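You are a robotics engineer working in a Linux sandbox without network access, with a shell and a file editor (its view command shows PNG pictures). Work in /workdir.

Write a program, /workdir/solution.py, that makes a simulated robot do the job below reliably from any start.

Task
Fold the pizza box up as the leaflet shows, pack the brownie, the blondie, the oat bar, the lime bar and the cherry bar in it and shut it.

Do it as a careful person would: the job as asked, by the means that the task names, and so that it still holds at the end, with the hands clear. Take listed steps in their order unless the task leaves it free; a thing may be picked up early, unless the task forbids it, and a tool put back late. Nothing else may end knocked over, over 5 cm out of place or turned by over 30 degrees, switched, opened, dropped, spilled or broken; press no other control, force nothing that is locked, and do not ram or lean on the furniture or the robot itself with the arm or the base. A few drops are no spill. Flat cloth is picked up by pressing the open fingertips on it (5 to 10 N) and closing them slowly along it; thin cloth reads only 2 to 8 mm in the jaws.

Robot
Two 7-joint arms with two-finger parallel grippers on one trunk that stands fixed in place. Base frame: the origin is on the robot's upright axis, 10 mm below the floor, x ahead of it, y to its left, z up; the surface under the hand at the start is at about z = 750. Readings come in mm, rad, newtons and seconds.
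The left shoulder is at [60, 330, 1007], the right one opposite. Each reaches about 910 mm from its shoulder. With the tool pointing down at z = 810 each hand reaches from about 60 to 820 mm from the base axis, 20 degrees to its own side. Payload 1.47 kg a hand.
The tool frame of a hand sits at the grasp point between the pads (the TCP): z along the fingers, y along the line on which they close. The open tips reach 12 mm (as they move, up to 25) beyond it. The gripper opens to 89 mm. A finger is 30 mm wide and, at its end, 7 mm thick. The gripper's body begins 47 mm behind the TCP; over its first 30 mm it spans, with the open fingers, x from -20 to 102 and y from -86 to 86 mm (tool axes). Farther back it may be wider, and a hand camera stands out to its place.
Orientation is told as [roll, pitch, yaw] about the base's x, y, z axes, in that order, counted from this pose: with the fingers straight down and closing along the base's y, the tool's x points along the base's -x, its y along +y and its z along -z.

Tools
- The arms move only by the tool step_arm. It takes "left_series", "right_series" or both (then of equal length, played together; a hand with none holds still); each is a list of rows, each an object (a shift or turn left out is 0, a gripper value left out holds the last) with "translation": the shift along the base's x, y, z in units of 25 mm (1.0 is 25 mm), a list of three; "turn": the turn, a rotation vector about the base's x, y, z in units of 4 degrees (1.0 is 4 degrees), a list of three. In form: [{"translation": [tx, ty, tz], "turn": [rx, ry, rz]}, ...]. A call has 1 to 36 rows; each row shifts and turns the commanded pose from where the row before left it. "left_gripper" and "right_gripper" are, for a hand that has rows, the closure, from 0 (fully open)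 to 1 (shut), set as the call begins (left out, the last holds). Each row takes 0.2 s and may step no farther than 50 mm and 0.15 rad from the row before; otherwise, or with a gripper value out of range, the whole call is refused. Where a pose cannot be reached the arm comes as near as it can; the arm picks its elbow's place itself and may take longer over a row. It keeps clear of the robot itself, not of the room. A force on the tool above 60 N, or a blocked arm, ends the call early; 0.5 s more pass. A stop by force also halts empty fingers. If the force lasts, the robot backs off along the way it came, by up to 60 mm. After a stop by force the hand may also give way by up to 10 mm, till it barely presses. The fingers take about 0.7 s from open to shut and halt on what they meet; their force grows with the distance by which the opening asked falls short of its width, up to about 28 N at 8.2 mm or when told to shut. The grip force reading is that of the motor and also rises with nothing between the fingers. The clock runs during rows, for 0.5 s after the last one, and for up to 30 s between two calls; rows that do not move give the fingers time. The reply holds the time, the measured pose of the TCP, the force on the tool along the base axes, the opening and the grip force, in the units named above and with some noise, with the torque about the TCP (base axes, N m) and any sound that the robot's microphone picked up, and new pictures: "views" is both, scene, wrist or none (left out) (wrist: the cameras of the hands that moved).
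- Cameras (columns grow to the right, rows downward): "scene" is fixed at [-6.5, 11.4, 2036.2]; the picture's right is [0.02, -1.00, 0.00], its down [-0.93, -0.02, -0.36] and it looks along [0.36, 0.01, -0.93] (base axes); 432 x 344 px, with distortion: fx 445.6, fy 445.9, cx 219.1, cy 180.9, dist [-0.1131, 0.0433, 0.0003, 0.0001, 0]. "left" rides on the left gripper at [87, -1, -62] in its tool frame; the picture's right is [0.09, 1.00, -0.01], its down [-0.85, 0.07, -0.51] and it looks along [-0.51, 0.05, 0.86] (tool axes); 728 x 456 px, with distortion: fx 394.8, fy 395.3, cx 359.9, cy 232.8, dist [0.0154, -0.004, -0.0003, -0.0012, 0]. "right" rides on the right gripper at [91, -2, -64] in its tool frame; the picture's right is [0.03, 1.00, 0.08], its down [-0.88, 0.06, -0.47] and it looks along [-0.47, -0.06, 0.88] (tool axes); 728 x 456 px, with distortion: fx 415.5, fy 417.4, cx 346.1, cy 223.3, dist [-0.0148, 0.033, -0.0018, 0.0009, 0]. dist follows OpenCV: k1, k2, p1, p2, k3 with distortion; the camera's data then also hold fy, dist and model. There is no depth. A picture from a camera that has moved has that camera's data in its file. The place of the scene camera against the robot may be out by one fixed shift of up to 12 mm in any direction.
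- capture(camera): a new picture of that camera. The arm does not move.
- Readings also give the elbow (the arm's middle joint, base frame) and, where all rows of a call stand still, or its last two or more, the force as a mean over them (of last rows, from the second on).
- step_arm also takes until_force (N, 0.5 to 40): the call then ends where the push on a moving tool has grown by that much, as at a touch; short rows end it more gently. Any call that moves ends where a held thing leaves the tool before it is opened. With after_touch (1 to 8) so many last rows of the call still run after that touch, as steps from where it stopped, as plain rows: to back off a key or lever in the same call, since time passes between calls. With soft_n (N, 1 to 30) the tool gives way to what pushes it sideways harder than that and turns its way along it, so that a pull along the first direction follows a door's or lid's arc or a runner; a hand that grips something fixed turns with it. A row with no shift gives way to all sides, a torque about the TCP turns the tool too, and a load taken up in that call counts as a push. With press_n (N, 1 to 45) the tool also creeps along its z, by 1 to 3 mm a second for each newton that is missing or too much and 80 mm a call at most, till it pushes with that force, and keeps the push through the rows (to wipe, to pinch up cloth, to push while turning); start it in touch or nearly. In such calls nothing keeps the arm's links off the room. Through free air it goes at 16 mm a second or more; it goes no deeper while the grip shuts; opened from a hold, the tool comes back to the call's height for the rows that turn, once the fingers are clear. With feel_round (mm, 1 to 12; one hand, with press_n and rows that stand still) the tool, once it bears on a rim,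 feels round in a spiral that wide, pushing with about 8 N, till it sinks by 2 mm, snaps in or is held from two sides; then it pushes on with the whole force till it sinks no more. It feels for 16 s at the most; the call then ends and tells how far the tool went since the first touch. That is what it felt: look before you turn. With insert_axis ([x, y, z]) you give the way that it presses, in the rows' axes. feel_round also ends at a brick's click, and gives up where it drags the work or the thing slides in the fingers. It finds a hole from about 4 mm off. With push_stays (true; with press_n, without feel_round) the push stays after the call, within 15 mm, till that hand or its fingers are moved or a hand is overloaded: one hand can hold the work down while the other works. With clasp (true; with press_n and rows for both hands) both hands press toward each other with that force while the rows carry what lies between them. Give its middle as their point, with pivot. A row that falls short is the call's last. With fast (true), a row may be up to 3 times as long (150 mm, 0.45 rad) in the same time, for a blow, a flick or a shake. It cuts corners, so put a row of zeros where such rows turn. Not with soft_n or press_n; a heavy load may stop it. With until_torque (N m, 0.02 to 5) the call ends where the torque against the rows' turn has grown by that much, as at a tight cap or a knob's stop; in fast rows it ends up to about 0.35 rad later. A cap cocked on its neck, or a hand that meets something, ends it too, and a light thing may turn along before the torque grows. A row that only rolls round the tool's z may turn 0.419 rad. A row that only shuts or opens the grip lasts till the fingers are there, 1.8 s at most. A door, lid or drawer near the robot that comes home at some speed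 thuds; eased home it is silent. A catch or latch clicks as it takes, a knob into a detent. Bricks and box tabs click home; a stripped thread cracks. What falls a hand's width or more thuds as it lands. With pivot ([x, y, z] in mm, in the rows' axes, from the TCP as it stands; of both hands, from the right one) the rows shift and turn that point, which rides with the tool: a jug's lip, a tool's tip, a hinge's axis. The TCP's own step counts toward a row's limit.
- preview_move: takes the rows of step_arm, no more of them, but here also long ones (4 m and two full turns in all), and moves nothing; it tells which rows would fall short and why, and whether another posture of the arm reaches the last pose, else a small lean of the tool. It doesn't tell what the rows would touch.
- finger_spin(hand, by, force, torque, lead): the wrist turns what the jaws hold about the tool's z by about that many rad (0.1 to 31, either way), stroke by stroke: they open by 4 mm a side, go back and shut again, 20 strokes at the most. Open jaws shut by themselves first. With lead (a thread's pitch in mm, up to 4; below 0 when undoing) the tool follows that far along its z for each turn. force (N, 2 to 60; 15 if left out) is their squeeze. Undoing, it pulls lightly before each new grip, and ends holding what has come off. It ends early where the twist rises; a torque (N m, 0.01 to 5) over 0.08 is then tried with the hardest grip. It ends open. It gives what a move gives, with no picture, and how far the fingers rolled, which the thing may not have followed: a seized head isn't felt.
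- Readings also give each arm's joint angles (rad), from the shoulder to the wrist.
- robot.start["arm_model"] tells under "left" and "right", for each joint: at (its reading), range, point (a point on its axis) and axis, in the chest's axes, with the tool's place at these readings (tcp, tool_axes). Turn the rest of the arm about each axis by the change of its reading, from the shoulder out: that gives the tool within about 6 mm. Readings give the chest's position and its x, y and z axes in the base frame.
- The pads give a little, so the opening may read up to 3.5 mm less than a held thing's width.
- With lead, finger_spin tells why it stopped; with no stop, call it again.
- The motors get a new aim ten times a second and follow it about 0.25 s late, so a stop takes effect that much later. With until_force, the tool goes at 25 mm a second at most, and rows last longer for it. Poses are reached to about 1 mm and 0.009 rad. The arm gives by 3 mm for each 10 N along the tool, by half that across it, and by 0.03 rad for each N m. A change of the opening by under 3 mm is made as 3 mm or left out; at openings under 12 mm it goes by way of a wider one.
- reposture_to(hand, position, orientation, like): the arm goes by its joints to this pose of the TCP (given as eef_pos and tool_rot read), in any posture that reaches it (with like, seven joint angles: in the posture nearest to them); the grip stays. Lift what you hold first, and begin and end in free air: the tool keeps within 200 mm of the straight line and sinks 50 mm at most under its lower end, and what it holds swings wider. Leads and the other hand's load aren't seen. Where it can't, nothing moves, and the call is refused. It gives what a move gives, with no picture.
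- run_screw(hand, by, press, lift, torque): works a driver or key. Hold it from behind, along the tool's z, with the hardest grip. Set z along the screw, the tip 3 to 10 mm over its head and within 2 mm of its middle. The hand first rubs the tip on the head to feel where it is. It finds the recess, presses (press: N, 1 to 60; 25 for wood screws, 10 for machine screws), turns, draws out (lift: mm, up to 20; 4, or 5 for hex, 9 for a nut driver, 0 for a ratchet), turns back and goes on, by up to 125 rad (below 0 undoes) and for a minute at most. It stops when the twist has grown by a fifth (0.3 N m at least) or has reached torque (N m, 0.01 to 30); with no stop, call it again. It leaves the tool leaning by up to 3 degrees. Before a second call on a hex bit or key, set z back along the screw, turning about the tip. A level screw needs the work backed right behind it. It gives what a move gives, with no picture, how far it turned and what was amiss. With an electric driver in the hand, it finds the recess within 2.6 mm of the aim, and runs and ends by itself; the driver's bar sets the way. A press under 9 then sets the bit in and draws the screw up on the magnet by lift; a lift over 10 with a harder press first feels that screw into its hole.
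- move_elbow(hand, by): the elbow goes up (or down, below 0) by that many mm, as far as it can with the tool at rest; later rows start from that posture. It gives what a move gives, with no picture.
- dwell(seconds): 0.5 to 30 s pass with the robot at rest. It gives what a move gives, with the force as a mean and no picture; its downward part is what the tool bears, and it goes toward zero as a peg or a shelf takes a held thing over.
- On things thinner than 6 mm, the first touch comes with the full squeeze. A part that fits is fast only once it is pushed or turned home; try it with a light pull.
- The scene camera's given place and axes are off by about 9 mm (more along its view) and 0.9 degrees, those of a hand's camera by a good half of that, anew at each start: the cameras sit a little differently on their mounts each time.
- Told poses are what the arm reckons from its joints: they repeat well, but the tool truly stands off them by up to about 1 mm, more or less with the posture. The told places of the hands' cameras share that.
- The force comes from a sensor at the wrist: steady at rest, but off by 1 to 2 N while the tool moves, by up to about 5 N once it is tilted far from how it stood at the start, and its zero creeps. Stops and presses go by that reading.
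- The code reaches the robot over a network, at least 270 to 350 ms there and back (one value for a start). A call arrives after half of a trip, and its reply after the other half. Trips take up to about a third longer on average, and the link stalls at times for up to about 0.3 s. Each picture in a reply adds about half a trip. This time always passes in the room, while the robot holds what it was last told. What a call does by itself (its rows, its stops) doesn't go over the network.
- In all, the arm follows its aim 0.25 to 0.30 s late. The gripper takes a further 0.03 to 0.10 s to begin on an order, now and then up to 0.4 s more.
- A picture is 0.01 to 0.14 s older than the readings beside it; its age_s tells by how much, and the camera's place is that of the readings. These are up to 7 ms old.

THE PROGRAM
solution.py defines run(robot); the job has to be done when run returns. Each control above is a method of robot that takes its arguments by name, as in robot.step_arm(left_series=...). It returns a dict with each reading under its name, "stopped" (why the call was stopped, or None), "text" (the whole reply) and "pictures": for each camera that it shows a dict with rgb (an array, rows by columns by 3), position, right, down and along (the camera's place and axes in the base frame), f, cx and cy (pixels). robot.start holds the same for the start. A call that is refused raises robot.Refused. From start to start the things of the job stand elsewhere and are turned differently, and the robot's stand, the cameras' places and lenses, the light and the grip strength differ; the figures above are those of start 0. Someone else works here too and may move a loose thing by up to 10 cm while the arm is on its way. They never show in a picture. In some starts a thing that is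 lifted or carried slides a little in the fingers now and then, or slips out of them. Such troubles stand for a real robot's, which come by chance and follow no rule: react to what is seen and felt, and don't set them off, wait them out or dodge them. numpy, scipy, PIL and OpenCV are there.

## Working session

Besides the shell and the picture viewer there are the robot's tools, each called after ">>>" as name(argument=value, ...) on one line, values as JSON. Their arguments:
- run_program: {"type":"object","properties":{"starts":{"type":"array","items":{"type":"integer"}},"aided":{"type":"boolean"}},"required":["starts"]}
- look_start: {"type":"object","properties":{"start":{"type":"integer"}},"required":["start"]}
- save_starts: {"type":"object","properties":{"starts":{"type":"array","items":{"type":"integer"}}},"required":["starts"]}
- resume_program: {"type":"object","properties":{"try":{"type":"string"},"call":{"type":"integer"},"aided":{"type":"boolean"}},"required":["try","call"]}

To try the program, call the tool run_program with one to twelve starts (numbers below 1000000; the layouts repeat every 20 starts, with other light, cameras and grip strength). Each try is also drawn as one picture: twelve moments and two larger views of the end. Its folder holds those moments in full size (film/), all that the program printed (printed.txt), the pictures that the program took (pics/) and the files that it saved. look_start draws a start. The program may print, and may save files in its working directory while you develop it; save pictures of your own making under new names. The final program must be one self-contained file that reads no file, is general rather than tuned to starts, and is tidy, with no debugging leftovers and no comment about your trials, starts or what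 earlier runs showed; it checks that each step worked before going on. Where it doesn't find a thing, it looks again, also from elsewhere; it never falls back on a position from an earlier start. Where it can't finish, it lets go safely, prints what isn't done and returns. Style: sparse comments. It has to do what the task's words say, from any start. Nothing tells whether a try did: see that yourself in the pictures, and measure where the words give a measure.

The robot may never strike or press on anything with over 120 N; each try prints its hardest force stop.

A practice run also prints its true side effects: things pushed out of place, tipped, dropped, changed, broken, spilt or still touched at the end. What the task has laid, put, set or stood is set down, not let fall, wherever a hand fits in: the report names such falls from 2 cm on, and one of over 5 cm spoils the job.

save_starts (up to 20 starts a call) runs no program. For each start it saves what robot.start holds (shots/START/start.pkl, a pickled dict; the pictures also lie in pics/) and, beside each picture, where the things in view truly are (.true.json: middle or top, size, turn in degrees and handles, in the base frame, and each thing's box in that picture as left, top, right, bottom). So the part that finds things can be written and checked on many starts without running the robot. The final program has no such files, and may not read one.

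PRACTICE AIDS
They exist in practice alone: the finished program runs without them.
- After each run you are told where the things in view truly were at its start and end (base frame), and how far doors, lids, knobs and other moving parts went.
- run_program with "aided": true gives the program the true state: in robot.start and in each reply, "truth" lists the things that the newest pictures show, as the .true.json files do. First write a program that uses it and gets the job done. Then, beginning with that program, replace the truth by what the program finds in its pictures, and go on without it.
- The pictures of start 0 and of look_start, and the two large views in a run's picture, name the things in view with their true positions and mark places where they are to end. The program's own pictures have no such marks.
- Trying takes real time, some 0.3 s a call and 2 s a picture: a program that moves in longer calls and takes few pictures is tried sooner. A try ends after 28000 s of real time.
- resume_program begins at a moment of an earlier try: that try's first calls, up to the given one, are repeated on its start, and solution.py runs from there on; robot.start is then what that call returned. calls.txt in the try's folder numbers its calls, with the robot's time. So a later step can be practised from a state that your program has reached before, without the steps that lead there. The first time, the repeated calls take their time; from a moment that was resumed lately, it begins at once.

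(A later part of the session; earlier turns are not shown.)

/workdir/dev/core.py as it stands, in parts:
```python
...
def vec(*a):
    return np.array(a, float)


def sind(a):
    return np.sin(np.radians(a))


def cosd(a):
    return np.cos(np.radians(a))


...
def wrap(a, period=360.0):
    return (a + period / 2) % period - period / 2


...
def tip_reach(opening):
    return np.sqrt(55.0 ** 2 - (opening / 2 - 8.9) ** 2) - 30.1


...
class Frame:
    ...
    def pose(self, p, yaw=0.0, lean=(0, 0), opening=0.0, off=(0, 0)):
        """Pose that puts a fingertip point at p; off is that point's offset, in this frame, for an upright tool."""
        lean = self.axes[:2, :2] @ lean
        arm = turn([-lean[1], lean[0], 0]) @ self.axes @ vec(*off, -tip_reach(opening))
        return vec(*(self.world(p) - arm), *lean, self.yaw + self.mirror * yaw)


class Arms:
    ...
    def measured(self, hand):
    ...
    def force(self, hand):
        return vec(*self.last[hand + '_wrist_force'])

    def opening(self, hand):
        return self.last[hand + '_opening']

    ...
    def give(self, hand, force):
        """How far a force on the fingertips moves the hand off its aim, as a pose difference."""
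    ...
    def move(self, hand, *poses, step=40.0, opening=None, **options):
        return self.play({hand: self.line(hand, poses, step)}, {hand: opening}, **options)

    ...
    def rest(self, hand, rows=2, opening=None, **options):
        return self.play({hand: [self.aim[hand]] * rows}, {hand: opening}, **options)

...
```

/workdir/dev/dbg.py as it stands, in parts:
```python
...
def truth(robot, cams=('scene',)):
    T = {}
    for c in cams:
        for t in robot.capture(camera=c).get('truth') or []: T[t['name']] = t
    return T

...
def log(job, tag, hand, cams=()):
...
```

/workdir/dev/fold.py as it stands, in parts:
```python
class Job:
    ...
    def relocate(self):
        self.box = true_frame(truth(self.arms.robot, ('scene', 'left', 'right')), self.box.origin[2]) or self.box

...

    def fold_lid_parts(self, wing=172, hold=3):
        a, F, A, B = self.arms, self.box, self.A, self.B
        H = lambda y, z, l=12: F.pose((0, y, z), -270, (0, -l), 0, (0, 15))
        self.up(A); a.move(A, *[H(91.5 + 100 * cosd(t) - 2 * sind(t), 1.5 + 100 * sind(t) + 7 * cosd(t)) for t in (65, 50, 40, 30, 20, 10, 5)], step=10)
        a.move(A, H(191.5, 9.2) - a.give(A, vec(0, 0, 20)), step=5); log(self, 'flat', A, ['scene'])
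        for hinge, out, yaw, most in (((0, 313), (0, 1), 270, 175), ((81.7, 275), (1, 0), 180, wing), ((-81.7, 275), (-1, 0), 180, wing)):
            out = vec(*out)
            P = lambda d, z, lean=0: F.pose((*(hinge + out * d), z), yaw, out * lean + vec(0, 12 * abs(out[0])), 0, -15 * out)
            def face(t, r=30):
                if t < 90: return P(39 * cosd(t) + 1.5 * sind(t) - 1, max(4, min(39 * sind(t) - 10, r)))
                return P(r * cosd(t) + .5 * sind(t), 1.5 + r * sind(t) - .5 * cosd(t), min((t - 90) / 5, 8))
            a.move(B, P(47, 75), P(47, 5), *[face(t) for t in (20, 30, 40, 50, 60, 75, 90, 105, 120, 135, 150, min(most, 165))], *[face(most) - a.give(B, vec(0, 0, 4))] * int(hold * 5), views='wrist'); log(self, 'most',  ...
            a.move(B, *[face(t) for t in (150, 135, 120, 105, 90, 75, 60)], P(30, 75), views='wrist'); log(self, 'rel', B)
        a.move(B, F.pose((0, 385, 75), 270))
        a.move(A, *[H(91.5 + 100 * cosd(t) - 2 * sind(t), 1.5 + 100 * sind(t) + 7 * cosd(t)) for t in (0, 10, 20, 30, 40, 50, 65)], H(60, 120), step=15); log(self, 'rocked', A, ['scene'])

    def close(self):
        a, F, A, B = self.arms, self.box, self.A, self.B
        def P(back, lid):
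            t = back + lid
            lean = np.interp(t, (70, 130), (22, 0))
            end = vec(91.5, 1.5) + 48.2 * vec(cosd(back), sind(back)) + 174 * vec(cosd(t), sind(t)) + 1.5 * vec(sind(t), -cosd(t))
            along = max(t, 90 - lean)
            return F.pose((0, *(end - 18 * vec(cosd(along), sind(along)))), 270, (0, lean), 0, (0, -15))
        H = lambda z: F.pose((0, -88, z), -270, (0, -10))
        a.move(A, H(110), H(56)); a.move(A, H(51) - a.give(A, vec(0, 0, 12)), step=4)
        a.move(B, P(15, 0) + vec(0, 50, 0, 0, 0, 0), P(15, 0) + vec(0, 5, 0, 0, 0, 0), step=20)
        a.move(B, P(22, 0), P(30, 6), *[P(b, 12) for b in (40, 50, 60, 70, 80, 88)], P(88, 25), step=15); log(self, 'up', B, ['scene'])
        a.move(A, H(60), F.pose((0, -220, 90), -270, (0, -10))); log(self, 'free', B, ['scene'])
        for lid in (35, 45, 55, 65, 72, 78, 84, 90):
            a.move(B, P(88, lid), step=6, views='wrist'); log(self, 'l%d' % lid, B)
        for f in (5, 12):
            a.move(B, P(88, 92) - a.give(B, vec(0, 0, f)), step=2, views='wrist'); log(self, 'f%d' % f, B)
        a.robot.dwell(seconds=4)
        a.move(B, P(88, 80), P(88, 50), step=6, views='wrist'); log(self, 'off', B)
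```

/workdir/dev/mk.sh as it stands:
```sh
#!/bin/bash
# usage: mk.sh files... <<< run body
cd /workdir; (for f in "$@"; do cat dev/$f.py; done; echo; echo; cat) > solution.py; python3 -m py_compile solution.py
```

>>> resume_program(try="052_start6", call=87, aided=true)

```text
start 6: the program ran to its end; ended at 360 s after 64 calls; force stops 0; side effects: bake box lid is still touched; picture: runs/065_start6/film.png
truly, at the start (base frame, mm): pizza box middle [460.0, -27.0, 734.0], turned 0.0 degrees; brownie middle [668.0, -16.0, 755.0], turned -3.0 degrees; pizza box inside top [460.0, -25.0, 736.0], turned 0.0 degrees; blondie middle [692.0, -168.0, 755.0], turned 16.0 degrees; oat bar middle [666.0, 146.0, 755.0], turned 142.0 degrees; lime bar middle [681.0, 62.0, 756.0], turned 172.0 degrees; cherry bar middle [694.0, -77.0, 756.0], turned 20.0 degrees; pizza box right lid wing middle [563.0, 202.0, 734.0], turned to 0.0 degrees (shut 90.0, open 0.0); pizza box lid middle [462.0, 199.0, 734.0], turned to 0.0 degrees (shut 90.0, open 0.0); pizza box right back ear middle [572.0, 87.0, 734.0], turned to 0.0 degrees (shut 90.0, open 0.0); pizza box back wall middle [461.0, 89.0, 734.0], turned to -0.0 degrees (shut 90.0, open 0.0); pizza box lid flap middle [463.0, 305.0, 734.0], turned to 0.0 degrees (shut 90.0, open 0.0); pizza box left lid wing middle [362.0, 203.0, 734.0], turned to 0.0 degrees (shut 90.0, open 0.0); pizza box inner wall middle [459.0, -197.0, 734.0], turned to 0.0 degrees (shut 90.0, open 0.0); pizza box left back ear middle [351.0, 89.0, 734.0], turned to 0.0 degrees (shut 90.0, open 0.0); pizza box wall top middle [459.0, -170.0, 734.0], turned to -0.0 degrees (shut 90.0, open 0.0)
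truly, at the end (base frame, mm): pizza box middle [466.0, -27.0, 734.0], turned -1.0 degrees; brownie middle [668.0, -16.0, 755.0], turned -3.0 degrees; blondie middle [692.0, -168.0, 755.0], turned 16.0 degrees; oat bar middle [666.0, 146.0, 755.0], turned 142.0 degrees; lime bar middle [681.0, 62.0, 756.0], turned 172.0 degrees; cherry bar middle [694.0, -77.0, 756.0], turned 20.0 degrees; pizza box lid flap middle [465.0, -69.0, 877.0], turned to 98.2 degrees (shut 90.0, open 0.0); pizza box lid middle [466.0, 7.0, 837.0], turned to 60.2 degrees (shut 90.0, open 0.0); pizza box right lid wing middle [547.0, -9.0, 825.0], turned to 92.8 degrees (shut 90.0, open 0.0); pizza box left lid wing middle [385.0, -6.0, 825.0], turned to 94.8 degrees (shut 90.0, open 0.0); pizza box wall top middle [464.0, -116.0, 782.0], turned to 92.8 degrees (shut 90.0, open 0.0); pizza box front wall middle [464.0, -119.0, 758.0], turned to 89.4 degrees (shut 90.0, open 0.0); pizza box inner wall middle [464.0, -112.0, 758.0], turned to 86.3 degrees (shut 90.0, open 0.0); pizza box right side middle [551.0, -29.0, 758.0], turned to 91.5 degrees (shut 90.0, open 0.0); pizza box left side middle [380.0, -26.0, 758.0], turned to 91.5 degrees (shut 90.0, open 0.0); pizza box back wall middle [467.0, 69.0, 758.0], turned to 79.4 degrees (shut 90.0, open 0.0)
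truly, parts that move: pizza box right lid wing turns from 90 (shut) to 0 (open) degrees: 0 at the start, 0 to 161.2 on the way, 92.8 at the end; pizza box lid turns from 90 (shut) to 0 (open) degrees: 0 at the start, -1.2 to 92 on the way, 60.2 at the end; pizza box right back ear turns from 90 (shut) to 0 (open) degrees: 0 at the start, -78.8 to 172 on the way, 94.6 at the end; pizza box back wall turns from 90 (shut) to 0 (open) degrees: -0 at the start, -1.3 to 90.7 on the way, 79.4 at the end; pizza box lid flap turns from 90 (shut) to 0 (open) degrees: 0 at the start, 0 to 172 on the way, 98.2 at the end; pizza box left lid wing turns from 90 (shut) to 0 (open) degrees: 0 at the start, 0 to 166.5 on the way, 94.8 at the end; pizza box inner wall turns from 90 (shut) to 0 (open) degrees: 0 at the start, 0 to 110.1 on the way, 86.3 at the end; pizza box left back ear turns from 90 (shut) to 0 (open) degrees: 0 at the start, -78.2 to 172 on the way, 94.9 at the end
  7.3] -0.1 
rel t=304 [-124.3  274.4   74.3] F [0.4 0.9 0. ] o0.0 oth [-1.8 -1.3 21.4] Ls=91.5 Rs=91.5 Lbe=94.9 Rbe=94.6 bw=25.6 Lw=95.0 Rw=92.9 fl=98.7 box [-0.2  7.3] -0.1 
rocked t=312 [ -0.5  46.5 117.1] F [-0.2  0.1  0. ] o0.0 oth [0.9 0.8 0. ] Ls=91.5 Rs=91.5 Lbe=94.9 Rbe=94.6 iw=86.3 bw=25.0 lid=-1.1 Lw=95.0 Rw=92.9 fl=98.7 box [-0.1 -0.5] -0.1 
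up t=327 [  2.1  47.8 191.5] F [0.4 1.8 0.2] o0.0 oth [-2.  -0.8 14.2] Ls=91.5 Rs=91.5 wt=92.8 iw=86.3 bw=90.7 lid=21.0 Lw=94.9 Rw=92.9 fl=98.7 box [0.3 0. ] 0.1 
free t=330 [  2.5  48.  191.5] F [0.4 1.3 0.3] o0.0 oth [-0.1  0.1  0. ] Rbe=94.6 fw=89.4 wt=92.8 iw=86.3 bw=90.7 lid=20.3 Lw=94.9 Rw=92.9 fl=98.7 box [0.3 0. ] 0.1 
l35 t=332 [  2.6  23.7 179.5] F [0.6 1.9 0.8] o0.0 oth [-0.3 -0.  -0.1] Rbe=94.6 fw=89.4 wt=92.8 iw=86.3 bw=90.7 lid=27.2 Lw=94.9 Rw=92.9 fl=98.7 box [ 0.3 -0.6] 0.1 
l45 t=334 [  2.5   2.8 163.6] F [0.5 2.1 1. ] o0.0 oth [0.1 0.3 0. ] Rbe=94.6 fw=89.4 wt=92.8 iw=86.3 bw=90.7 lid=38.5 Lw=94.9 Rw=92.9 fl=98.7 box [ 0.3 -1. ] 0.1 
l55 t=336 [  2.1 -16.3 144.2] F [0.7 2.1 1. ] o0.0 oth [-0.   0.3  0. ] Ls=91.5 Rs=91.5 fw=89.4 wt=92.8 bw=90.7 lid=50.2 Lw=94.9 Rw=92.9 fl=98.7 box [ 0.3 -1.2] 0.0 
l65 t=338 [  1.7 -30.8 120.7] F [0.8 1.  0.7] o0.0 oth [0.  0.  0.1] Ls=91.5 Rs=91.5 fw=89.4 wt=92.8 iw=86.3 lid=62.3 Lw=94.9 Rw=92.9 fl=98.7 box [ 0.3 -0. ] 0.0 
l72 t=340 [  1.7 -37.9 103.6] F [1.1 1.1 0.9] o0.0 oth [-0.1  0.1  0.2] Ls=91.5 Rs=91.5 fw=89.4 wt=92.8 iw=86.3 lid=69.3 Lw=94.9 Rw=92.9 fl=98.7 box [ 0.3 -0. ] 0.0 
l78 t=342 [  1.8 -43.1  88.1] F [0.9 0.8 0.8] o0.0 oth [-0.   0.1  0.1] Ls=91.5 Rs=91.5 fw=89.4 wt=92.8 iw=86.3 lid=75.3 Lw=94.9 Rw=92.9 fl=98.7 box [ 0.3 -0. ] 0.0 
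l84 t=344 [  2.1 -46.4  72. ] F [1.2 1.1 0.8] o0.0 oth [0.1 0.  0.2] Ls=91.5 Rs=91.5 fw=89.4 wt=92.8 iw=86.3 lid=81.4 Lw=94.9 Rw=92.9 fl=98.6 box [ 0.3 -0. ] 0.0 
l90 t=345 [  2.2 -47.3  55.7] F [1.1 0.9 0.7] o0.0 oth [-0.   0.2  0.1] Ls=91.5 Rs=91.5 fw=89.4 wt=92.8 iw=86.3 lid=87.5 Lw=94.9 Rw=92.9 fl=98.5 box [ 0.3 -0. ] 0.0 
f5 t=348 [  1.4 -46.7  46.4] F [1.2 0.7 0.8] o0.0 oth [ 0.  -0.1  0. ] Ls=91.5 Rs=91.5 fw=89.4 wt=92.8 iw=86.3 lid=91.4 Lw=94.9 Rw=92.9 fl=98.5 box [ 0.3 -0. ] 0.0 
f12 t=349 [  0.2 -45.9  45.5] F [1.8 0.  5.6] o0.0 oth [0.1 0.1 0. ] Ls=91.5 Rs=91.5 fw=89.4 wt=92.8 iw=86.3 lid=91.9 Lw=94.9 Rw=92.9 fl=98.3 box [ 0.3 -0. ] 0.0 
off t=359 [  1.7  -7.1 154.8] F [1.  0.9 0.3] o0.0 oth [ 0.1  0.  -0.1] Ls=91.5 Rs=91.5 fw=89.4 wt=92.8 iw=86.3 lid=60.2 Lw=94.8 Rw=92.8 fl=98.2 box [ 0.3 -0. ] 0.0
```

```bash
cd /workdir; cut -c1-200 runs/065_start6/printed.txt | head -6; sed -n '108,124p' runs/065_start6/calls.txt | tr '\n' ';'
python3 - <<'EOF'
s=open('dev/fold.py').read()
s=s.replace("def fold_lid_parts(self, wing=172, hold=3)","def fold_lid_parts(self, wing=172, hold=3, flap=135)").replace("270, 175), ((81.7","270, flap), ((81.7")
s=s.replace("(20, 30, 40, 50, 60, 75, 90, 105, 120, 135, 150, min(most, 165))]","(20, 30, 40, 50, 60, 75, 90, 105, 120, 135, 150, 165) if t < most]")
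s=s.replace("for t in (150, 135, 120, 105, 90, 75, 60)]","for t in (150, 135, 120, 105, 90, 75, 60) if t < most]")
i=s.index("    def close(self):")
s=s[:i]+'''    def close(self):
        a, F, A, B = self.arms, self.box, self.A, self.B
        def P(back, lid, r=156):
            t = back + lid
            lean = np.interp(t, (90, 150), (22, 6))
            end = vec(91.5, 1.5) + 48.2 * vec(cosd(back), sind(back)) + (r + 18) * vec(cosd(t), sind(t)) + 1.5 * vec(sind(t), -cosd(t))
            along = max(t, 90 - lean)
            return F.pose((0, *(end - 18 * vec(cosd(along), sind(along)))), 270, (0, lean), 0, (0, -15))
        H = lambda y, z: F.pose((0, y, z), -270, (0, -18), 0, (0, 15))
        a.move(A, H(-81, 110), H(-81, 60)); a.aim[A] = a.measured(A); a.move(A, H(-81, 55) - a.give(A, vec(0, 0, 10)), step=4)
        a.move(B, P(15, 0) + vec(0, 50, 0, 0, 0, 0), P(15, 0) + vec(0, 5, 0, 0, 0, 0), step=20)
        a.move(B, P(22, 0), P(30, 6), *[P(b, 12) for b in (40, 50, 60, 70, 80, 89)], P(90, 22), *[P(90, l, 60 / sind(l)) for l in (25, 30, 40, 50, 60)], step=15, views='wrist'); log(self, 'up', B)
        for lid in (70, 76, 82):
            a.move(B, P(90, lid, 68), step=3, views='wrist'); log(self, 'l%d' % lid, B)
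        a.move(A, H(-85, 62), H(-200, 90)); log(self, 'free', B, ['scene', A])
        a.move(B, P(90, 89, 72), step=2, views='wrist'); log(self, 'l90', B)
        a.robot.dwell(seconds=4)
        a.move(B, P(90, 80, 72), P(90, 30, 100), step=6, views='wrist'); log(self, 'off', B, ['scene'])
        a.robot.dwell(seconds=20); log(self, 'later', B, ['scene', A, B])
'''
open('dev/fold.py','w').write(s)
EOF
dev/mk.sh core dbg fold <<'EOF'
def run(robot):
    j = Job(robot, 733); a = j.arms; A, B = j.A, j.B; F = j.box
    j.fold_lid_parts(155, 3, 135); j.relocate(); j.close()
EOF
```

```text
wings t=207 [124.4 239.9  26.5] F [13.9  0.3  5.7] o0.0 oth [-16.1  -2.6   8.3] Rs=91.5 Lbe=95.4 Rbe=95.1 Lw=45.7 Rw=39.4 box [-1.  -0.5] 0.5 
rel t=212 [142.6 240.1 119.9] F [0.5 0.3 0. ] o0.0 oth [ 0.1 -0.2  0. ] Ls=91.5 Lbe=95.4 Rbe=95.1 Lw=21.3 Rw=17.8 box [0.7 0.4] -0.3 
under t=238 [  0.6 372.9   1.9] F [-0.1  0.7 -0.1] o0.0 oth [-0.8  0.9 40.6] Ls=91.5 Rs=91.5 Lbe=95.4 Rbe=95.1 Lw=21.3 Rw=17.8 fl=28.3 box [-0.1 -0.1] -0.1 
back t=252 [  1.4  65.6 229. ] F [-0.3  1.5  0.6] o0.0 oth [-2.3  0.1 18.7] Ls=91.5 Rs=91.5 Lbe=95.4 Rbe=95.1 iw=86.3 bw=88.4 lid=11.6 Rw=17.8 fl=31.8 box [-0.1 -0.2] -0.1 
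free t=257 [  1.  399.2 165.8] F [0.1 0.9 0.4] o0.0 oth [-2.3 -0.5 17.9] Ls=91.5 Rs=91.5 Lbe=95.4 Rbe=95.1 iw=86.3 bw=31.4 fl=28.5 box [-0.1 -0.2] -0.1 
flat t=268 [ -1.8 175.6   5.2] F [-1.9 -1.  21.6] o0.0 oth [0.1 1.2 0. ] Ls=91.5 Rs=91.5 Lbe=94.9 Rbe=94.6 bw=25.6 Lw=21.3 Rw=17.8 fl=28.4 box [-0.2  7.3] -0.1 
108 238.2 s step_arm;109 240.1 s step_arm;110 242.8 s step_arm;111 244.4 s step_arm;112 252.3 s step_arm;113 252.6 s capture;114 257.1 s step_arm;115 257.4 s capture;116 259.2 s step_arm;117 265.9 s step_arm;118 267.9 s step_arm;119 268.2 s capture;120 275.8 s step_arm;121 279.5 s step_arm;122 287.7 s step_arm;123 289.9 s step_arm;124 292.7 s step_arm;
```

>>> resume_program(try="065_start6", call=115, aided=true)

```text
start 6: the program ran to its end; ended at 377 s after 39 calls; force stops 5, the hardest at 70 N; side effects: bake box lid is still touched; picture: runs/066_start6/film.png
truly, at the start (base frame, mm): pizza box middle [460.0, -27.0, 734.0], turned 0.0 degrees; brownie middle [668.0, -16.0, 755.0], turned -3.0 degrees; pizza box inside top [460.0, -25.0, 736.0], turned 0.0 degrees; blondie middle [692.0, -168.0, 755.0], turned 16.0 degrees; oat bar middle [666.0, 146.0, 755.0], turned 142.0 degrees; lime bar middle [681.0, 62.0, 756.0], turned 172.0 degrees; cherry bar middle [694.0, -77.0, 756.0], turned 20.0 degrees; pizza box right lid wing middle [563.0, 202.0, 734.0], turned to 0.0 degrees (shut 90.0, open 0.0); pizza box lid middle [462.0, 199.0, 734.0], turned to 0.0 degrees (shut 90.0, open 0.0); pizza box right back ear middle [572.0, 87.0, 734.0], turned to 0.0 degrees (shut 90.0, open 0.0); pizza box back wall middle [461.0, 89.0, 734.0], turned to -0.0 degrees (shut 90.0, open 0.0); pizza box lid flap middle [463.0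, 305.0, 734.0], turned to 0.0 degrees (shut 90.0, open 0.0); pizza box left lid wing middle [362.0, 203.0, 734.0], turned to 0.0 degrees (shut 90.0, open 0.0); pizza box inner wall middle [459.0, -197.0, 734.0], turned to 0.0 degrees (shut 90.0, open 0.0); pizza box left back ear middle [351.0, 89.0, 734.0], turned to 0.0 degrees (shut 90.0, open 0.0); pizza box wall top middle [459.0, -170.0, 734.0], turned to -0.0 degrees (shut 90.0, open 0.0)
truly, at the end (base frame, mm): pizza box middle [466.0, -33.0, 734.0], turned -1.0 degrees; brownie middle [668.0, -16.0, 755.0], turned -3.0 degrees; blondie middle [692.0, -168.0, 755.0], turned 16.0 degrees; oat bar middle [666.0, 146.0, 755.0], turned 142.0 degrees; lime bar middle [681.0, 62.0, 756.0], turned 172.0 degrees; cherry bar middle [694.0, -77.0, 756.0], turned 20.0 degrees; pizza box lid middle [467.0, -1.0, 846.0], turned to 40.9 degrees (shut 90.0, open 0.0); pizza box right lid wing middle [553.0, -19.0, 837.0], turned to 75.7 degrees (shut 90.0, open 0.0); pizza box back wall middle [468.0, 58.0, 758.0], turned to 91.3 degrees (shut 90.0, open 0.0); pizza box right back ear middle [529.0, 44.0, 759.0], turned to 110.2 degrees (shut 90.0, open 0.0); pizza box left lid wing middle [384.0, -15.0, 836.0], turned to 89.3 degrees (shut 90.0, open 0.0); pizza box lid flap middle [465.0, -76.0, 901.0], turned to 77.3 degrees (shut 90.0, open 0.0); pizza box left back ear middle [407.0, 47.0, 757.0], turned to 110.1 degrees (shut 90.0, open 0.0); pizza box right side middle [553.0, -35.0, 758.0], turned to 88.9 degrees (shut 90.0, open 0.0); pizza box wall top middle [464.0, -122.0, 782.0], turned to 86.9 degrees (shut 90.0, open 0.0); pizza box front wall middle [464.0, -125.0, 758.0], turned to 89.4 degrees (shut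 90.0, open 0.0)
truly, parts that move: pizza box right lid wing turns from 90 (shut) to 0 (open) degrees: 0 at the start, 0 to 153 on the way, 75.7 at the end; pizza box lid turns from 90 (shut) to 0 (open) degrees: 0 at the start, -1.2 to 41.3 on the way, 40.9 at the end; pizza box right back ear turns from 90 (shut) to 0 (open) degrees: 0 at the start, 0 to 117.2 on the way, 110.2 at the end; pizza box back wall turns from 90 (shut) to 0 (open) degrees: -0 at the start, -0.1 to 91.5 on the way, 91.3 at the end; pizza box lid flap turns from 90 (shut) to 0 (open) degrees: 0 at the start, 0 to 137.8 on the way, 77.3 at the end; pizza box left lid wing turns from 90 (shut) to 0 (open) degrees: 0 at the start, 0 to 157.3 on the way, 89.3 at the end; pizza box inner wall turns from 90 (shut) to 0 (open) degrees: 0 at the start, 0 to 86.3 on the way, 86.3 at the end; pizza box left back ear turns from 90 (shut) to 0 (open) degrees: 0 at the start, 0 to 116.7 on the way, 110.1 at the end
4.1 bw=91.4 lid=40.8 Lw=89.3 Rw=77.3 fl=77.4 box [ 0.3 -1.5] -0.4 ['stopped in row 13 (left hand): the force on the tool passed its limit at 65 N (the readings are from after the stop); the commanded pose is now the measured one']
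free t=341 [ 18.3  57.1 100.5] F [-0.4  5.   4.9] o0.0 oth [0.4 0.1 0. ] Rs=89.1 Lbe=110.9 Rbe=110.9 fw=89.4 wt=88.5 bw=91.3 lid=40.9 Lw=89.3 Rw=77.4 fl=77.4 box [ 0.5 -1.3] -0.4 
!! STOP stopped in row 18 (left hand): the force on the tool passed its limit at 64 N (the readings are from after the stop); the commanded pose is now the measured one {'left': (array([466. ,   9.6, 807.9,   0.1,   6. , 269. ]), array([485.5,  31.6, 856.6,  -2.2,   7. , 270.6]), array([-1.2,  5.4,  5.8]))} ['time_s: 346.4', 'stops so far: 4, the hardest at 65 N', 'stopped in row 18 (left hand): the force on the tool passed its limit at 64 N (the readings are from after the stop); the commanded pose is now the measured one']
l90 t=346 [20.1 56.4 99.6] F [-1.3  5.4  5.8] o0.0 oth [ 0.2  0.  -0.2] Rs=88.8 Lbe=116.7 Rbe=117.2 fw=89.4 wt=87.5 bw=91.5 lid=40.9 Lw=89.3 Rw=76.2 fl=77.4 box [ 0.8 -2.9] -0.2 ['stopped in row 18 (left hand): the force on the tool passed its limit at 64 N (the readings are from after the stop); the commanded pose is now the measured one']
!! STOP stopped in row 8 (left hand): the force on the tool passed its limit at 70 N (the readings are from after the stop); the commanded pose is now the measured one {'left': (array([466.5,  35.8, 889.9,   0.2,  14. , 269. ]), array([485.8,  29.3, 856.6,  -2.3,   6.8, 270.8]), array([-0.4,  3.9,  4.2]))} ['time_s: 353.6', 'stops so far: 5, the hardest at 70 N', 'stopped in row 8 (left hand): the force on the tool passed its limit at 70 N (the readings are from after the stop); the commanded pose is now the measured one']
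off t=354 [20.4 54.2 99.6] F [-0.5  3.9  4.2] o0.0 oth [ 0.5 -0.1  0.1] Rs=88.9 Lbe=111.9 Rbe=111.9 fw=89.4 wt=86.9 bw=91.4 lid=41.0 Lw=89.3 Rw=75.7 fl=77.3 box [ 0.6 -5.3] -0.4 ['stopped in row 8 (left hand): the force on the tool passed its limit at 70 N (the readings are from after the stop); the commanded pose is now the measured one']
later t=354 [20.4 54.2 99.6] F [-0.5  3.9  4.2] o0.0 oth [ 0.5 -0.1  0.1] Rs=88.9 Lbe=110.1 Rbe=110.2 fw=89.4 wt=86.9 bw=91.3 lid=40.9 Lw=89.3 Rw=75.7 fl=77.3 box [ 0.6 -5.6] -0.3 ['stopped in row 8 (left hand): the force on the tool passed its limit at 70 N (the readings are from after the stop); the commanded pose is now the measured one']
```

```bash
cd /workdir && cut -c1-210 runs/066_start6/printed.txt | head -14; ls -la --time-style=full-iso runs/066_start6 runs/066_start6/pics | awk '{print $7,$9}' | sed -n '1,14p'
```

```text
flat t=270 [ -1.4 174.5   5.1] F [-2.  -2.1 21. ] o0.0 oth [0.3 0.8 0.1] Ls=91.5 Rs=91.5 Lbe=94.9 Rbe=94.6 bw=25.5 Lw=21.3 Rw=17.8 fl=28.4 box [-0.2  7.6] -0.1 
most t=277 [ -0.  307.   20.3] F [0.7 2.7 2.6] o0.0 oth [-2.1 -2.1 21.4] Ls=91.5 Rs=91.5 Lbe=94.9 Rbe=94.6 bw=25.5 Lw=21.3 Rw=17.8 fl=137.8 box [-0.2  7.6] -0.1 
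rel t=279 [  0.6 358.9  76.3] F [0.5 0.7 0. ] o0.0 oth [-2.  -2.  21.4] Ls=91.5 Rs=91.5 Lbe=94.9 Rbe=94.6 bw=25.5 Lw=21.3 Rw=17.8 fl=77.4 box [-0.2  7.6] -0.1 
most t=290 [ 71.6 275.   14.3] F [2.4 1.1 3.7] o0.0 oth [-1.8 -1.9 21.1] Ls=91.5 Rs=91.5 Lbe=94.9 Rbe=94.6 bw=25.5 Lw=21.3 Rw=153.0 fl=77.4 box [-0.2  7.6] -0.1 
rel t=293 [127.5 275.2  76.6] F [ 0.2  1.  -0.3] o0.0 oth [-1.9 -2.  21.3] Ls=91.5 Rs=91.5 Lbe=94.9 Rbe=94.6 bw=25.5 Lw=21.3 Rw=87.9 fl=77.4 box [0.1 7.6] -0.0 
most t=301 [-69.8 274.6  12.4] F [-1.   1.4  4.1] o0.0 oth [-1.7 -1.9 21.1] Ls=91.5 Rs=91.5 Lbe=94.9 Rbe=94.6 bw=25.5 Lw=157.3 Rw=87.9 fl=77.4 box [-0.2  7.6] -0.1 
rel t=304 [-126.1  275.1   76.5] F [ 0.4  0.8 -0.6] o0.0 oth [-1.6 -2.  21.4] Ls=91.5 Rs=91.5 Lbe=94.9 Rbe=94.6 bw=25.5 Lw=89.3 Rw=87.9 fl=77.4 box [-0.2  7.6] -0.1 
rocked t=312 [ -0.8  45.8 116.6] F [0.1 0.2 0.1] o0.0 oth [ 0.9  0.7 -0.5] Ls=91.5 Rs=91.5 Lbe=94.9 fw=89.4 wt=92.8 iw=86.3 bw=24.9 lid=-1.2 Lw=89.3 Rw=87.9 fl=77.4 box [ 0.  -0.2] -0.0 
up t=330 [ 10.3  54.9 104.3] F [-4.6 22.7 34.1] o0.0 oth [ 0.7 -1.5  6.6] Ls=91.4 Rs=89.4 Lbe=106.8 Rbe=108.2 bw=91.2 lid=41.3 Lw=89.3 Rw=80.8 fl=77.4 box [-0.1  0. ] -0.0 
!! STOP stopped in row 5 (left hand): the force on the tool passed its limit at 65 N (the readings are from after the stop); the commanded pose is now the measured one {'left': (array([466.2,  18.2, 829.8,   0.
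l70 t=332 [ 12.6  56.2 103.4] F [-0.3  4.   3.4] o0.0 oth [-0.2 -1.4  2. ] Ls=91.4 Rs=89.2 Lbe=113.5 Rbe=113.4 bw=91.4 lid=40.7 Lw=89.3 Rw=79.0 fl=77.4 box [ 0.1 -0.7] -0.2 ['stopped in row 5 (left hand): the f
!! STOP stopped in row 13 (left hand): the force on the tool passed its limit at 62 N (the readings are from after the stop); the commanded pose is now the measured one {'left': (array([466.1,  15.9, 823.1,   0
l76 t=336 [ 15.9  57.2 101.3] F [-0.6  4.4  4.5] o0.0 oth [ 0.2 -1.4  1.7] Ls=91.4 Rs=89.1 Lbe=114.5 Rbe=114.4 bw=91.4 lid=40.7 Lw=89.3 Rw=78.2 fl=77.4 box [ 0.2 -1. ] 0.0 ['stopped in row 13 (left hand): the f
!! STOP stopped in row 13 (left hand): the force on the tool passed its limit at 65 N (the readings are from after the stop); the commanded pose is now the measured one {'left': (array([466.1,  14.4, 816.1,   0
 
 
22:14:59.515434064 .
22:10:13.651446902 ..
00:00:00.000000000 calls.txt
22:14:59.507434065 film
00:00:00.000000000 film.png
22:14:34.254668991 pics
22:14:34.279435198 printed.txt
22:10:13.658986224 solution.py
 
 
 
22:14:34.254668991 .
```

```bash
cd /workdir
python3 - <<'EOF'
s=open('dev/fold.py').read()
s=s.replace("P(90, 22), *[P(90, l, 60 / sind(l)) for l in (25, 30, 40, 50, 60)], step=15, views='wrist'); log(self, 'up', B)","P(90, 22), step=15)\n        why = a.move(B, *[P(90, l, 60 / sind(l)) for l in (25, 30, 40, 50, 60)], step=5, until_force=15, views='wrist'); log(self, 'up', B)\n        if why: return")
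s=s.replace("a.move(B, P(90, lid, 68), step=3, views='wrist'); log(self, 'l%d' % lid, B)","why = a.move(B, P(90, lid, 68) - a.give(B, vec(0, 0, 4)), step=3, until_force=15, views='wrist'); log(self, 'l%d' % lid, B, [A])\n            if why: return")
s=s.replace("P(90, 89, 72), step=2","P(90, 90, 72) - a.give(B, vec(0, 0, 5)), step=2")
open('dev/fold.py','w').write(s)
EOF
dev/mk.sh core dbg fold <<'EOF'
def run(robot):
    j = Job(robot, 733); a = j.arms; A, B = j.A, j.B; F = j.box
    j.fold_lid_parts(172, 2, 138); j.relocate(); j.close()
EOF
```

```text
(no output)
```

>>> resume_program(try="065_start6", call=115, aided=true)

```text
start 6: the program ran to its end; ended at 376 s after 42 calls; force stops 0; side effects: none; picture: runs/067_start6/film.png
truly, at the start (base frame, mm): pizza box middle [460.0, -27.0, 734.0], turned 0.0 degrees; brownie middle [668.0, -16.0, 755.0], turned -3.0 degrees; pizza box inside top [460.0, -25.0, 736.0], turned 0.0 degrees; blondie middle [692.0, -168.0, 755.0], turned 16.0 degrees; oat bar middle [666.0, 146.0, 755.0], turned 142.0 degrees; lime bar middle [681.0, 62.0, 756.0], turned 172.0 degrees; cherry bar middle [694.0, -77.0, 756.0], turned 20.0 degrees; pizza box right lid wing middle [563.0, 202.0, 734.0], turned to 0.0 degrees (shut 90.0, open 0.0); pizza box lid middle [462.0, 199.0, 734.0], turned to 0.0 degrees (shut 90.0, open 0.0); pizza box right back ear middle [572.0, 87.0, 734.0], turned to 0.0 degrees (shut 90.0, open 0.0); pizza box back wall middle [461.0, 89.0, 734.0], turned to -0.0 degrees (shut 90.0, open 0.0); pizza box lid flap middle [463.0, 305.0, 734.0], turned to 0.0 degrees (shut 90.0, open 0.0); pizza box left lid wing middle [362.0, 203.0, 734.0], turned to 0.0 degrees (shut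 90.0, open 0.0); pizza box inner wall middle [459.0, -197.0, 734.0], turned to 0.0 degrees (shut 90.0, open 0.0); pizza box left back ear middle [351.0, 89.0, 734.0], turned to 0.0 degrees (shut 90.0, open 0.0); pizza box wall top middle [459.0, -170.0, 734.0], turned to -0.0 degrees (shut 90.0, open 0.0)
truly, at the end (base frame, mm): pizza box middle [465.0, -27.0, 734.0], turned -1.0 degrees; brownie middle [668.0, -16.0, 755.0], turned -3.0 degrees; pizza box inside top [465.0, -25.0, 736.0], turned -1.0 degrees; blondie middle [692.0, -168.0, 755.0], turned 16.0 degrees; oat bar middle [666.0, 146.0, 755.0], turned 142.0 degrees; lime bar middle [681.0, 62.0, 756.0], turned 172.0 degrees; cherry bar middle [694.0, -77.0, 756.0], turned 20.0 degrees; pizza box lid middle [465.0, -23.0, 779.0], turned to 91.6 degrees (shut 90.0, open 0.0); pizza box back wall middle [467.0, 64.0, 758.0], turned to 90.6 degrees (shut 90.0, open 0.0); pizza box wall top middle [464.0, -116.0, 782.0], turned to 92.8 degrees (shut 90.0, open 0.0); pizza box front wall middle [464.0, -119.0, 758.0], turned to 89.4 degrees (shut 90.0, open 0.0); pizza box inner wall middle [464.0, -112.0, 758.0], turned to 86.3 degrees (shut 90.0, open 0.0); pizza box right lid wing middle [545.0, -26.0, 760.0], turned to 97.1 degrees (shut 90.0, open 0.0); pizza box left lid wing middle [385.0, -24.0, 760.0], turned to 95.7 degrees (shut 90.0, open 0.0); pizza box right side middle [551.0, -29.0, 758.0], turned to 91.5 degrees (shut 90.0, open 0.0); pizza box left side middle [380.0, -26.0, 758.0], turned to 91.5 degrees (shut 90.0, open 0.0)
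truly, parts that move: pizza box right lid wing turns from 90 (shut) to 0 (open) degrees: 0 at the start, 0 to 170.7 on the way, 97.1 at the end; pizza box lid turns from 90 (shut) to 0 (open) degrees: 0 at the start, -1.2 to 91.6 on the way, 91.6 at the end; pizza box right back ear turns from 90 (shut) to 0 (open) degrees: 0 at the start, 0 to 95.1 on the way, 94.6 at the end; pizza box back wall turns from 90 (shut) to 0 (open) degrees: -0 at the start, -0 to 90.7 on the way, 90.6 at the end; pizza box lid flap turns from 90 (shut) to 0 (open) degrees: 0 at the start, 0 to 139.8 on the way, 88.7 at the end; pizza box left lid wing turns from 90 (shut) to 0 (open) degrees: 0 at the start, 0 to 172 on the way, 95.7 at the end; pizza box inner wall turns from 90 (shut) to 0 (open) degrees: 0 at the start, 0 to 86.3 on the way, 86.3 at the end; pizza box left back ear turns from 90 (shut) to 0 (open) degrees: 0 at the start, 0 to 95.4 on the way, 94.9 at the end
91.5 Rs=91.5 Lbe=94.9 Rbe=94.6 bw=25.6 Lw=21.3 Rw=17.8 fl=139.8 box [-0.2  7.6] -0.1 
rel t=278 [  0.2 358.7  75.6] F [ 0.4  1.  -0.2] o0.0 oth [-1.2 -1.  21.2] Ls=91.5 Rs=91.5 Lbe=94.9 Rbe=94.6 bw=25.6 Lw=21.3 Rw=17.8 fl=77.5 box [-0.2  7.6] -0.1 
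most t=288 [ 68.8 275.2   5.7] F [2.7 0.7 3.6] o0.0 oth [-1.1 -0.9 21.3] Ls=91.5 Rs=91.5 Lbe=94.9 Rbe=94.6 bw=25.6 Lw=21.3 Rw=170.7 fl=77.5 box [-0.2  7.6] -0.1 
rel t=291 [127.4 275.8  76.2] F [-0.   1.4  0. ] o0.0 oth [-0.9 -0.5 20.7] Ls=91.5 Rs=91.5 Lbe=94.9 Rbe=94.6 bw=25.6 Lw=21.3 Rw=97.2 fl=77.5 box [-0.2  7.6] -0.1 
most t=298 [-66.4 274.7   5.4] F [-1.7  1.5  8.5] o0.0 oth [-0.8 -1.9 21.5] Ls=91.5 Rs=91.5 Lbe=94.9 Rbe=94.6 bw=25.6 Lw=172.0 Rw=97.2 fl=77.5 box [-0.2  7.6] -0.1 
rel t=302 [-124.5  274.9   76.4] F [ 0.6  0.8 -0.3] o0.0 oth [-1.4 -0.9 21.9] Ls=91.5 Rs=91.5 Lbe=94.9 Rbe=94.6 bw=25.6 Lw=95.8 Rw=97.2 fl=77.5 box [-0.2  7.6] -0.1 
rocked t=311 [ -0.8  44.9 116.4] F [-0.1 -0.1  0.2] o0.0 oth [ 0.6  1.  -0.1] Ls=91.5 Rs=91.5 Lbe=94.9 fw=89.4 wt=92.8 iw=86.3 bw=24.7 lid=-1.2 Lw=95.8 Rw=97.2 fl=77.5 box [ 0.  -0.2] -0.0 
up t=331 [ 1.5 46.4 85.1] F [0.3 1.4 1.9] o0.0 oth [ 0.1 -1.   6.6] Ls=91.5 Rs=91.5 Lbe=94.9 Rbe=94.6 bw=90.7 lid=58.6 Lw=95.7 Rw=97.1 fl=77.4 box [-0.1  0.3] -0.0 
l70 t=333 [ 0.9 43.3 73.4] F [0.7 2.2 4.2] o0.0 oth [ 0.  -2.2  7.1] Ls=91.5 Rs=91.5 Lbe=94.9 Rbe=94.6 fw=89.5 wt=92.8 iw=86.3 bw=90.7 lid=68.7 Lw=95.7 Rw=97.1 fl=84.5 box [-0.   0.2] 0.0 
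l76 t=335 [ 0.8 41.1 65.7] F [1.1 0.7 2.1] o0.0 oth [-0.1 -2.   7.4] Rs=91.5 Lbe=94.9 Rbe=94.6 fw=89.5 wt=92.8 iw=86.3 bw=90.7 lid=76.2 Lw=95.7 Rw=97.1 fl=97.2 box [-0.   0.3] -0.1 
l82 t=338 [ 0.2 39.6 57.8] F [0.3 1.2 2.3] o0.0 oth [ 0.1 -2.1  7.2] Rs=91.5 Lbe=94.9 fw=89.5 wt=92.8 iw=86.3 bw=90.6 lid=82.2 Lw=95.7 Rw=97.1 fl=95.4 box [-0.   0.3] -0.1 
free t=340 [ 0.9 39.6 57.5] F [0.7 1.2 1.4] o0.0 oth [0.2 0.4 0.1] Ls=91.5 Rs=91.5 fw=89.4 wt=92.8 iw=86.3 bw=90.5 lid=82.3 Lw=95.7 Rw=97.1 fl=95.2 box [-0.   0.2] 0.0 
l90 t=343 [ 0.6 34.6 50.5] F [0.4 2.4 6.6] o0.0 oth [ 0.  -0.1  0.3] Ls=91.5 Rs=91.5 fw=89.4 wt=92.8 iw=86.3 bw=90.7 lid=91.5 Lw=95.7 Rw=97.1 fl=88.9 box [-0.   0.2] 0.0 
off t=352 [  1.5  56.2 133.6] F [ 0.6  1.2 -0.2] o0.0 oth [ 0.  -0.1  0.1] Ls=91.5 Rs=91.5 fw=89.4 wt=92.8 iw=86.3 bw=90.6 lid=91.6 Lw=95.7 Rw=97.1 fl=88.7 box [-0.   0.2] 0.0 
later t=352 [  1.5  56.2 133.6] F [ 0.6  1.2 -0.2] o0.0 oth [ 0.  -0.1  0.1] Ls=91.5 Rs=91.5 fw=89.4 wt=92.8 iw=86.3 bw=90.6 lid=91.6 Lw=95.7 Rw=97.1 fl=88.7 box [-0.   0.2] 0.0
```

```bash
cd /workdir
dev/mk.sh core dbg fold <<'EOF'
def run(robot):
    j = Job(robot); a = j.arms
    T = truth(robot, ('scene',))
    bars = sorted([T[n] for n in ('brownie', 'blondie', 'oat bar', 'lime bar', 'cherry bar') if n in T], key=lambda t: t['centre'][1])
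    h = 'right'
    a.move('left', vec(350, 330, 1000, 0, 0, 0))
    for w in (70, 60, 56, 52, 48, 44, 40, 44, 60):
        a.rest(h, 1, opening=w); print('free', w, a.opening(h), a.last[h + '_grasp_force'], end='; ')
    print()
    for t, most in zip(bars, (1, 2, 3, 4, 6)):
        x, y, _ = t['centre']; z = t['foot_top_z'][0]; w = t['size'][0]
        yaw = -90 + wrap(t['yaw'], 90)
        P = lambda dz: vec(x, y, z + dz + tip_reach(w), 0, 0, yaw)
        a.move(h, P(90), P(30), opening=w + 16); a.aim[h] = a.measured(h); a.move(h, P(4), step=10)
        print(t['name'], t['size'], a.force(h), end=': ')
        for d in np.arange(-2, most + .1, 1):
            a.rest(h, 1, opening=w + 6); a.rest(h, 1, opening=w - d)
            print('%.0f o%.1f g%.1f' % (d, a.opening(h), a.last[h + '_grasp_force']), end='; ')
        a.move(h, P(14), step=5); r = robot.dwell(seconds=1); print('\n  lifted', r[h + '_mean force'], r[h + '_opening'], r[h + '_grasp_force'], truth(robot, [h]).get(t['name'], {}).get('centre'))
        a.move(h, P(4), step=5); a.rest(h, 1, opening=w + 16); a.move(h, P(90))
EOF
```

```text
(no output)
```

>>> run_program(starts=[6], aided=true)

```text
start 6: the program ran to its end; ended at 149 s after 114 calls; force stops 0; side effects: none; picture: runs/068_start6/film.png
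truly, at the start (base frame, mm): pizza box middle [460.0, -27.0, 734.0], turned 0.0 degrees; brownie middle [668.0, -16.0, 755.0], turned -3.0 degrees; pizza box inside top [460.0, -25.0, 736.0], turned 0.0 degrees; blondie middle [692.0, -168.0, 755.0], turned 16.0 degrees; oat bar middle [666.0, 146.0, 755.0], turned 142.0 degrees; lime bar middle [681.0, 62.0, 756.0], turned 172.0 degrees; cherry bar middle [694.0, -77.0, 756.0], turned 20.0 degrees; pizza box right lid wing middle [563.0, 202.0, 734.0], turned to 0.0 degrees (shut 90.0, open 0.0); pizza box lid middle [462.0, 199.0, 734.0], turned to 0.0 degrees (shut 90.0, open 0.0); pizza box right back ear middle [572.0, 87.0, 734.0], turned to 0.0 degrees (shut 90.0, open 0.0); pizza box back wall middle [461.0, 89.0, 734.0], turned to -0.0 degrees (shut 90.0, open 0.0); pizza box lid flap middle [463.0, 305.0, 734.0], turned to 0.0 degrees (shut 90.0, open 0.0); pizza box left lid wing middle [362.0, 203.0, 734.0], turned to 0.0 degrees (shut 90.0, open 0.0); pizza box inner wall middle [459.0, -197.0, 734.0], turned to 0.0 degrees (shut 90.0, open 0.0); pizza box left back ear middle [351.0, 89.0, 734.0], turned to 0.0 degrees (shut 90.0, open 0.0); pizza box wall top middle [459.0, -170.0, 734.0], turned to -0.0 degrees (shut 90.0, open 0.0)
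truly, at the end (base frame, mm): pizza box middle [460.0, -27.0, 734.0], turned 0.0 degrees; brownie middle [668.0, -16.0, 755.0], turned -3.0 degrees; pizza box inside top [460.0, -25.0, 736.0], turned 0.0 degrees; blondie middle [692.0, -168.0, 755.0], turned 16.0 degrees; oat bar middle [666.0, 146.0, 755.0], turned 142.0 degrees; lime bar middle [681.0, 62.0, 756.0], turned 172.0 degrees; cherry bar middle [694.0, -78.0, 756.0], turned 20.0 degrees; marble slab middle [678.0, -3.0, 738.0], turned -87.0 degrees; pizza box right side middle [571.0, -28.0, 734.0], turned to 0.0 degrees (shut 90.0, open 0.0); pizza box right back ear middle [572.0, 87.0, 734.0], turned to 0.0 degrees (shut 90.0, open 0.0); pizza box right front ear middle [570.0, -145.0, 734.0], turned to -0.0 degrees (shut 90.0, open 0.0); box leaflet middle [866.0, 57.0, 865.0], turned -93.0 degrees; pizza box back wall middle [461.0, 89.0, 734.0], turned to -0.0 degrees (shut 90.0, open 0.0); pizza box right lid wing middle [563.0, 202.0, 734.0], turned to 0.0 degrees (shut 90.0, open 0.0); pizza box front wall middle [459.0, -143.0, 734.0], turned to -0.0 degrees (shut 90.0, open 0.0); pizza box wall top middle [459.0, -170.0, 734.0], turned to -0.0 degrees (shut 90.0, open 0.0)
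truly, parts that move: pizza box right lid wing turns from 90 (shut) to 0 (open) degrees: 0 at the start, 0 to 0 on the way, 0 at the end; pizza box lid turns from 90 (shut) to 0 (open) degrees: 0 at the start, 0 to 0 on the way, 0 at the end; pizza box right back ear turns from 90 (shut) to 0 (open) degrees: 0 at the start, 0 to 0 on the way, 0 at the end; pizza box back wall turns from 90 (shut) to 0 (open) degrees: -0 at the start, -0 to -0 on the way, -0 at the end; pizza box lid flap turns from 90 (shut) to 0 (open) degrees: 0 at the start, 0 to 0 on the way, 0 at the end; pizza box left lid wing turns from 90 (shut) to 0 (open) degrees: 0 at the start, 0 to 0 on the way, 0 at the end; pizza box inner wall turns from 90 (shut) to 0 (open) degrees: 0 at the start, 0 to 0 on the way, 0 at the end; pizza box left back ear turns from 90 (shut) to 0 (open) degrees: 0 at the start, 0 to 0 on the way, 0 at the end
, -98. ]), array([667.8, -13.4, 834.4,  -0.5,  -0.1, -93.5]), array([ 0. , -0.1,  0. ]))} ['time_s: 113.6', 'right hand out of reach, approached as far as the arm can: row 1 (row 1: joint 1 at its end (1 is at the shoulder); short by 3.0 mm and 0.0 rad)']
!! STOP out of reach {'right': (array([681. ,  62. , 857.3,   0. ,   0. , -98. ]), array([667.4, -12.4, 834.7,  -0.5,  -0.1, -93.5]), array([-0.1, -0.1, -0.1]))} ['time_s: 116.0', 'right hand out of reach, approached as far as the arm can: row 1 (row 1: joint 1 at its end (1 is at the shoulder); short by 39.0 mm and 0.035 rad)']
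!! STOP out of reach {'right': (array([ 666. ,  146. ,  797.3,    0. ,    0. , -128. ]), array([667.2, -11.6, 835.4,  -0.5,  -0.1, -94. ]), array([ 0.1, -0.1,  0. ]))} ['time_s: 117.1', 'right hand out of reach, approached as far as the arm can: row 1 (row 1: joint 1 at its end (1 is at the shoulder); short by 31.0 mm and 0.122 rad)']
!! STOP out of reach {'right': (array([ 666. ,  146. ,  771.3,    0. ,    0. , -128. ]), array([666.5, -10.6, 834.2,  -0.5,  -0.1, -94. ]), array([-0.1, -0.1,  0. ]))} ['time_s: 118.2', 'right hand out of reach, approached as far as the arm can: row 1 (row 1: joint 1 at its end (1 is at the shoulder); short by 9.0 mm and 0.035 rad)']
oat bar [44.0, 44.0, 22.0] [-0.1 -0.1  0. ]: -2 o45.6 g0.0; -1 o44.3 g0.1; 0 o43.5 g0.0; 1 o42.4 g0.1; 2 o41.6 g0.1; 3 o40.5 g0.1; 4 o39.7 g0.1; 5 o38.3 g0.2; 6 o37.5 g0.1; !! STOP out of reach {'right': (array([ 666. ,  146. ,  781.3,    0. ,    0. , -128. ]), array([666.1, -10.1, 834.2,  -0.2,  -0.7, -94.5]), array([-0.1,  0.1,  0.2]))} ['time_s: 142.6', 'right hand out of reach, approached as far as the arm can: row 1 (row 1: joint 1 at its end (1 is at the shoulder); short by 4.0 mm and 0.017 rad)']

  lifted [-0.11, -0.07, -0.04] 37.5 0.0 [666.0, 146.0, 755.0]
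!! STOP out of reach {'right': (array([ 666. ,  146. ,  771.3,    0. ,    0. , -128. ]), array([666. , -10. , 833.2,  -0.8,  -0.9, -94.9]), array([-0.1,  0.1, -0.1]))} ['time_s: 146.1', 'right hand out of reach, approached as far as the arm can: row 1 (row 1: joint 1 at its end (1 is at the shoulder); short by 4.0 mm and 0.0 rad)']
!! STOP out of reach {'right': (array([ 666. ,  146. ,  857.3,    0. ,    0. , -128. ]), array([666.2,  -8.8, 833.2,  -0.8,  -0.8, -95.4]), array([0. , 0.1, 0. ]))} ['time_s: 148.6', 'right hand out of reach, approached as far as the arm can: row 1 (row 1: joint 1 at its end (1 is at the shoulder); short by 31.0 mm and 0.105 rad)']
```

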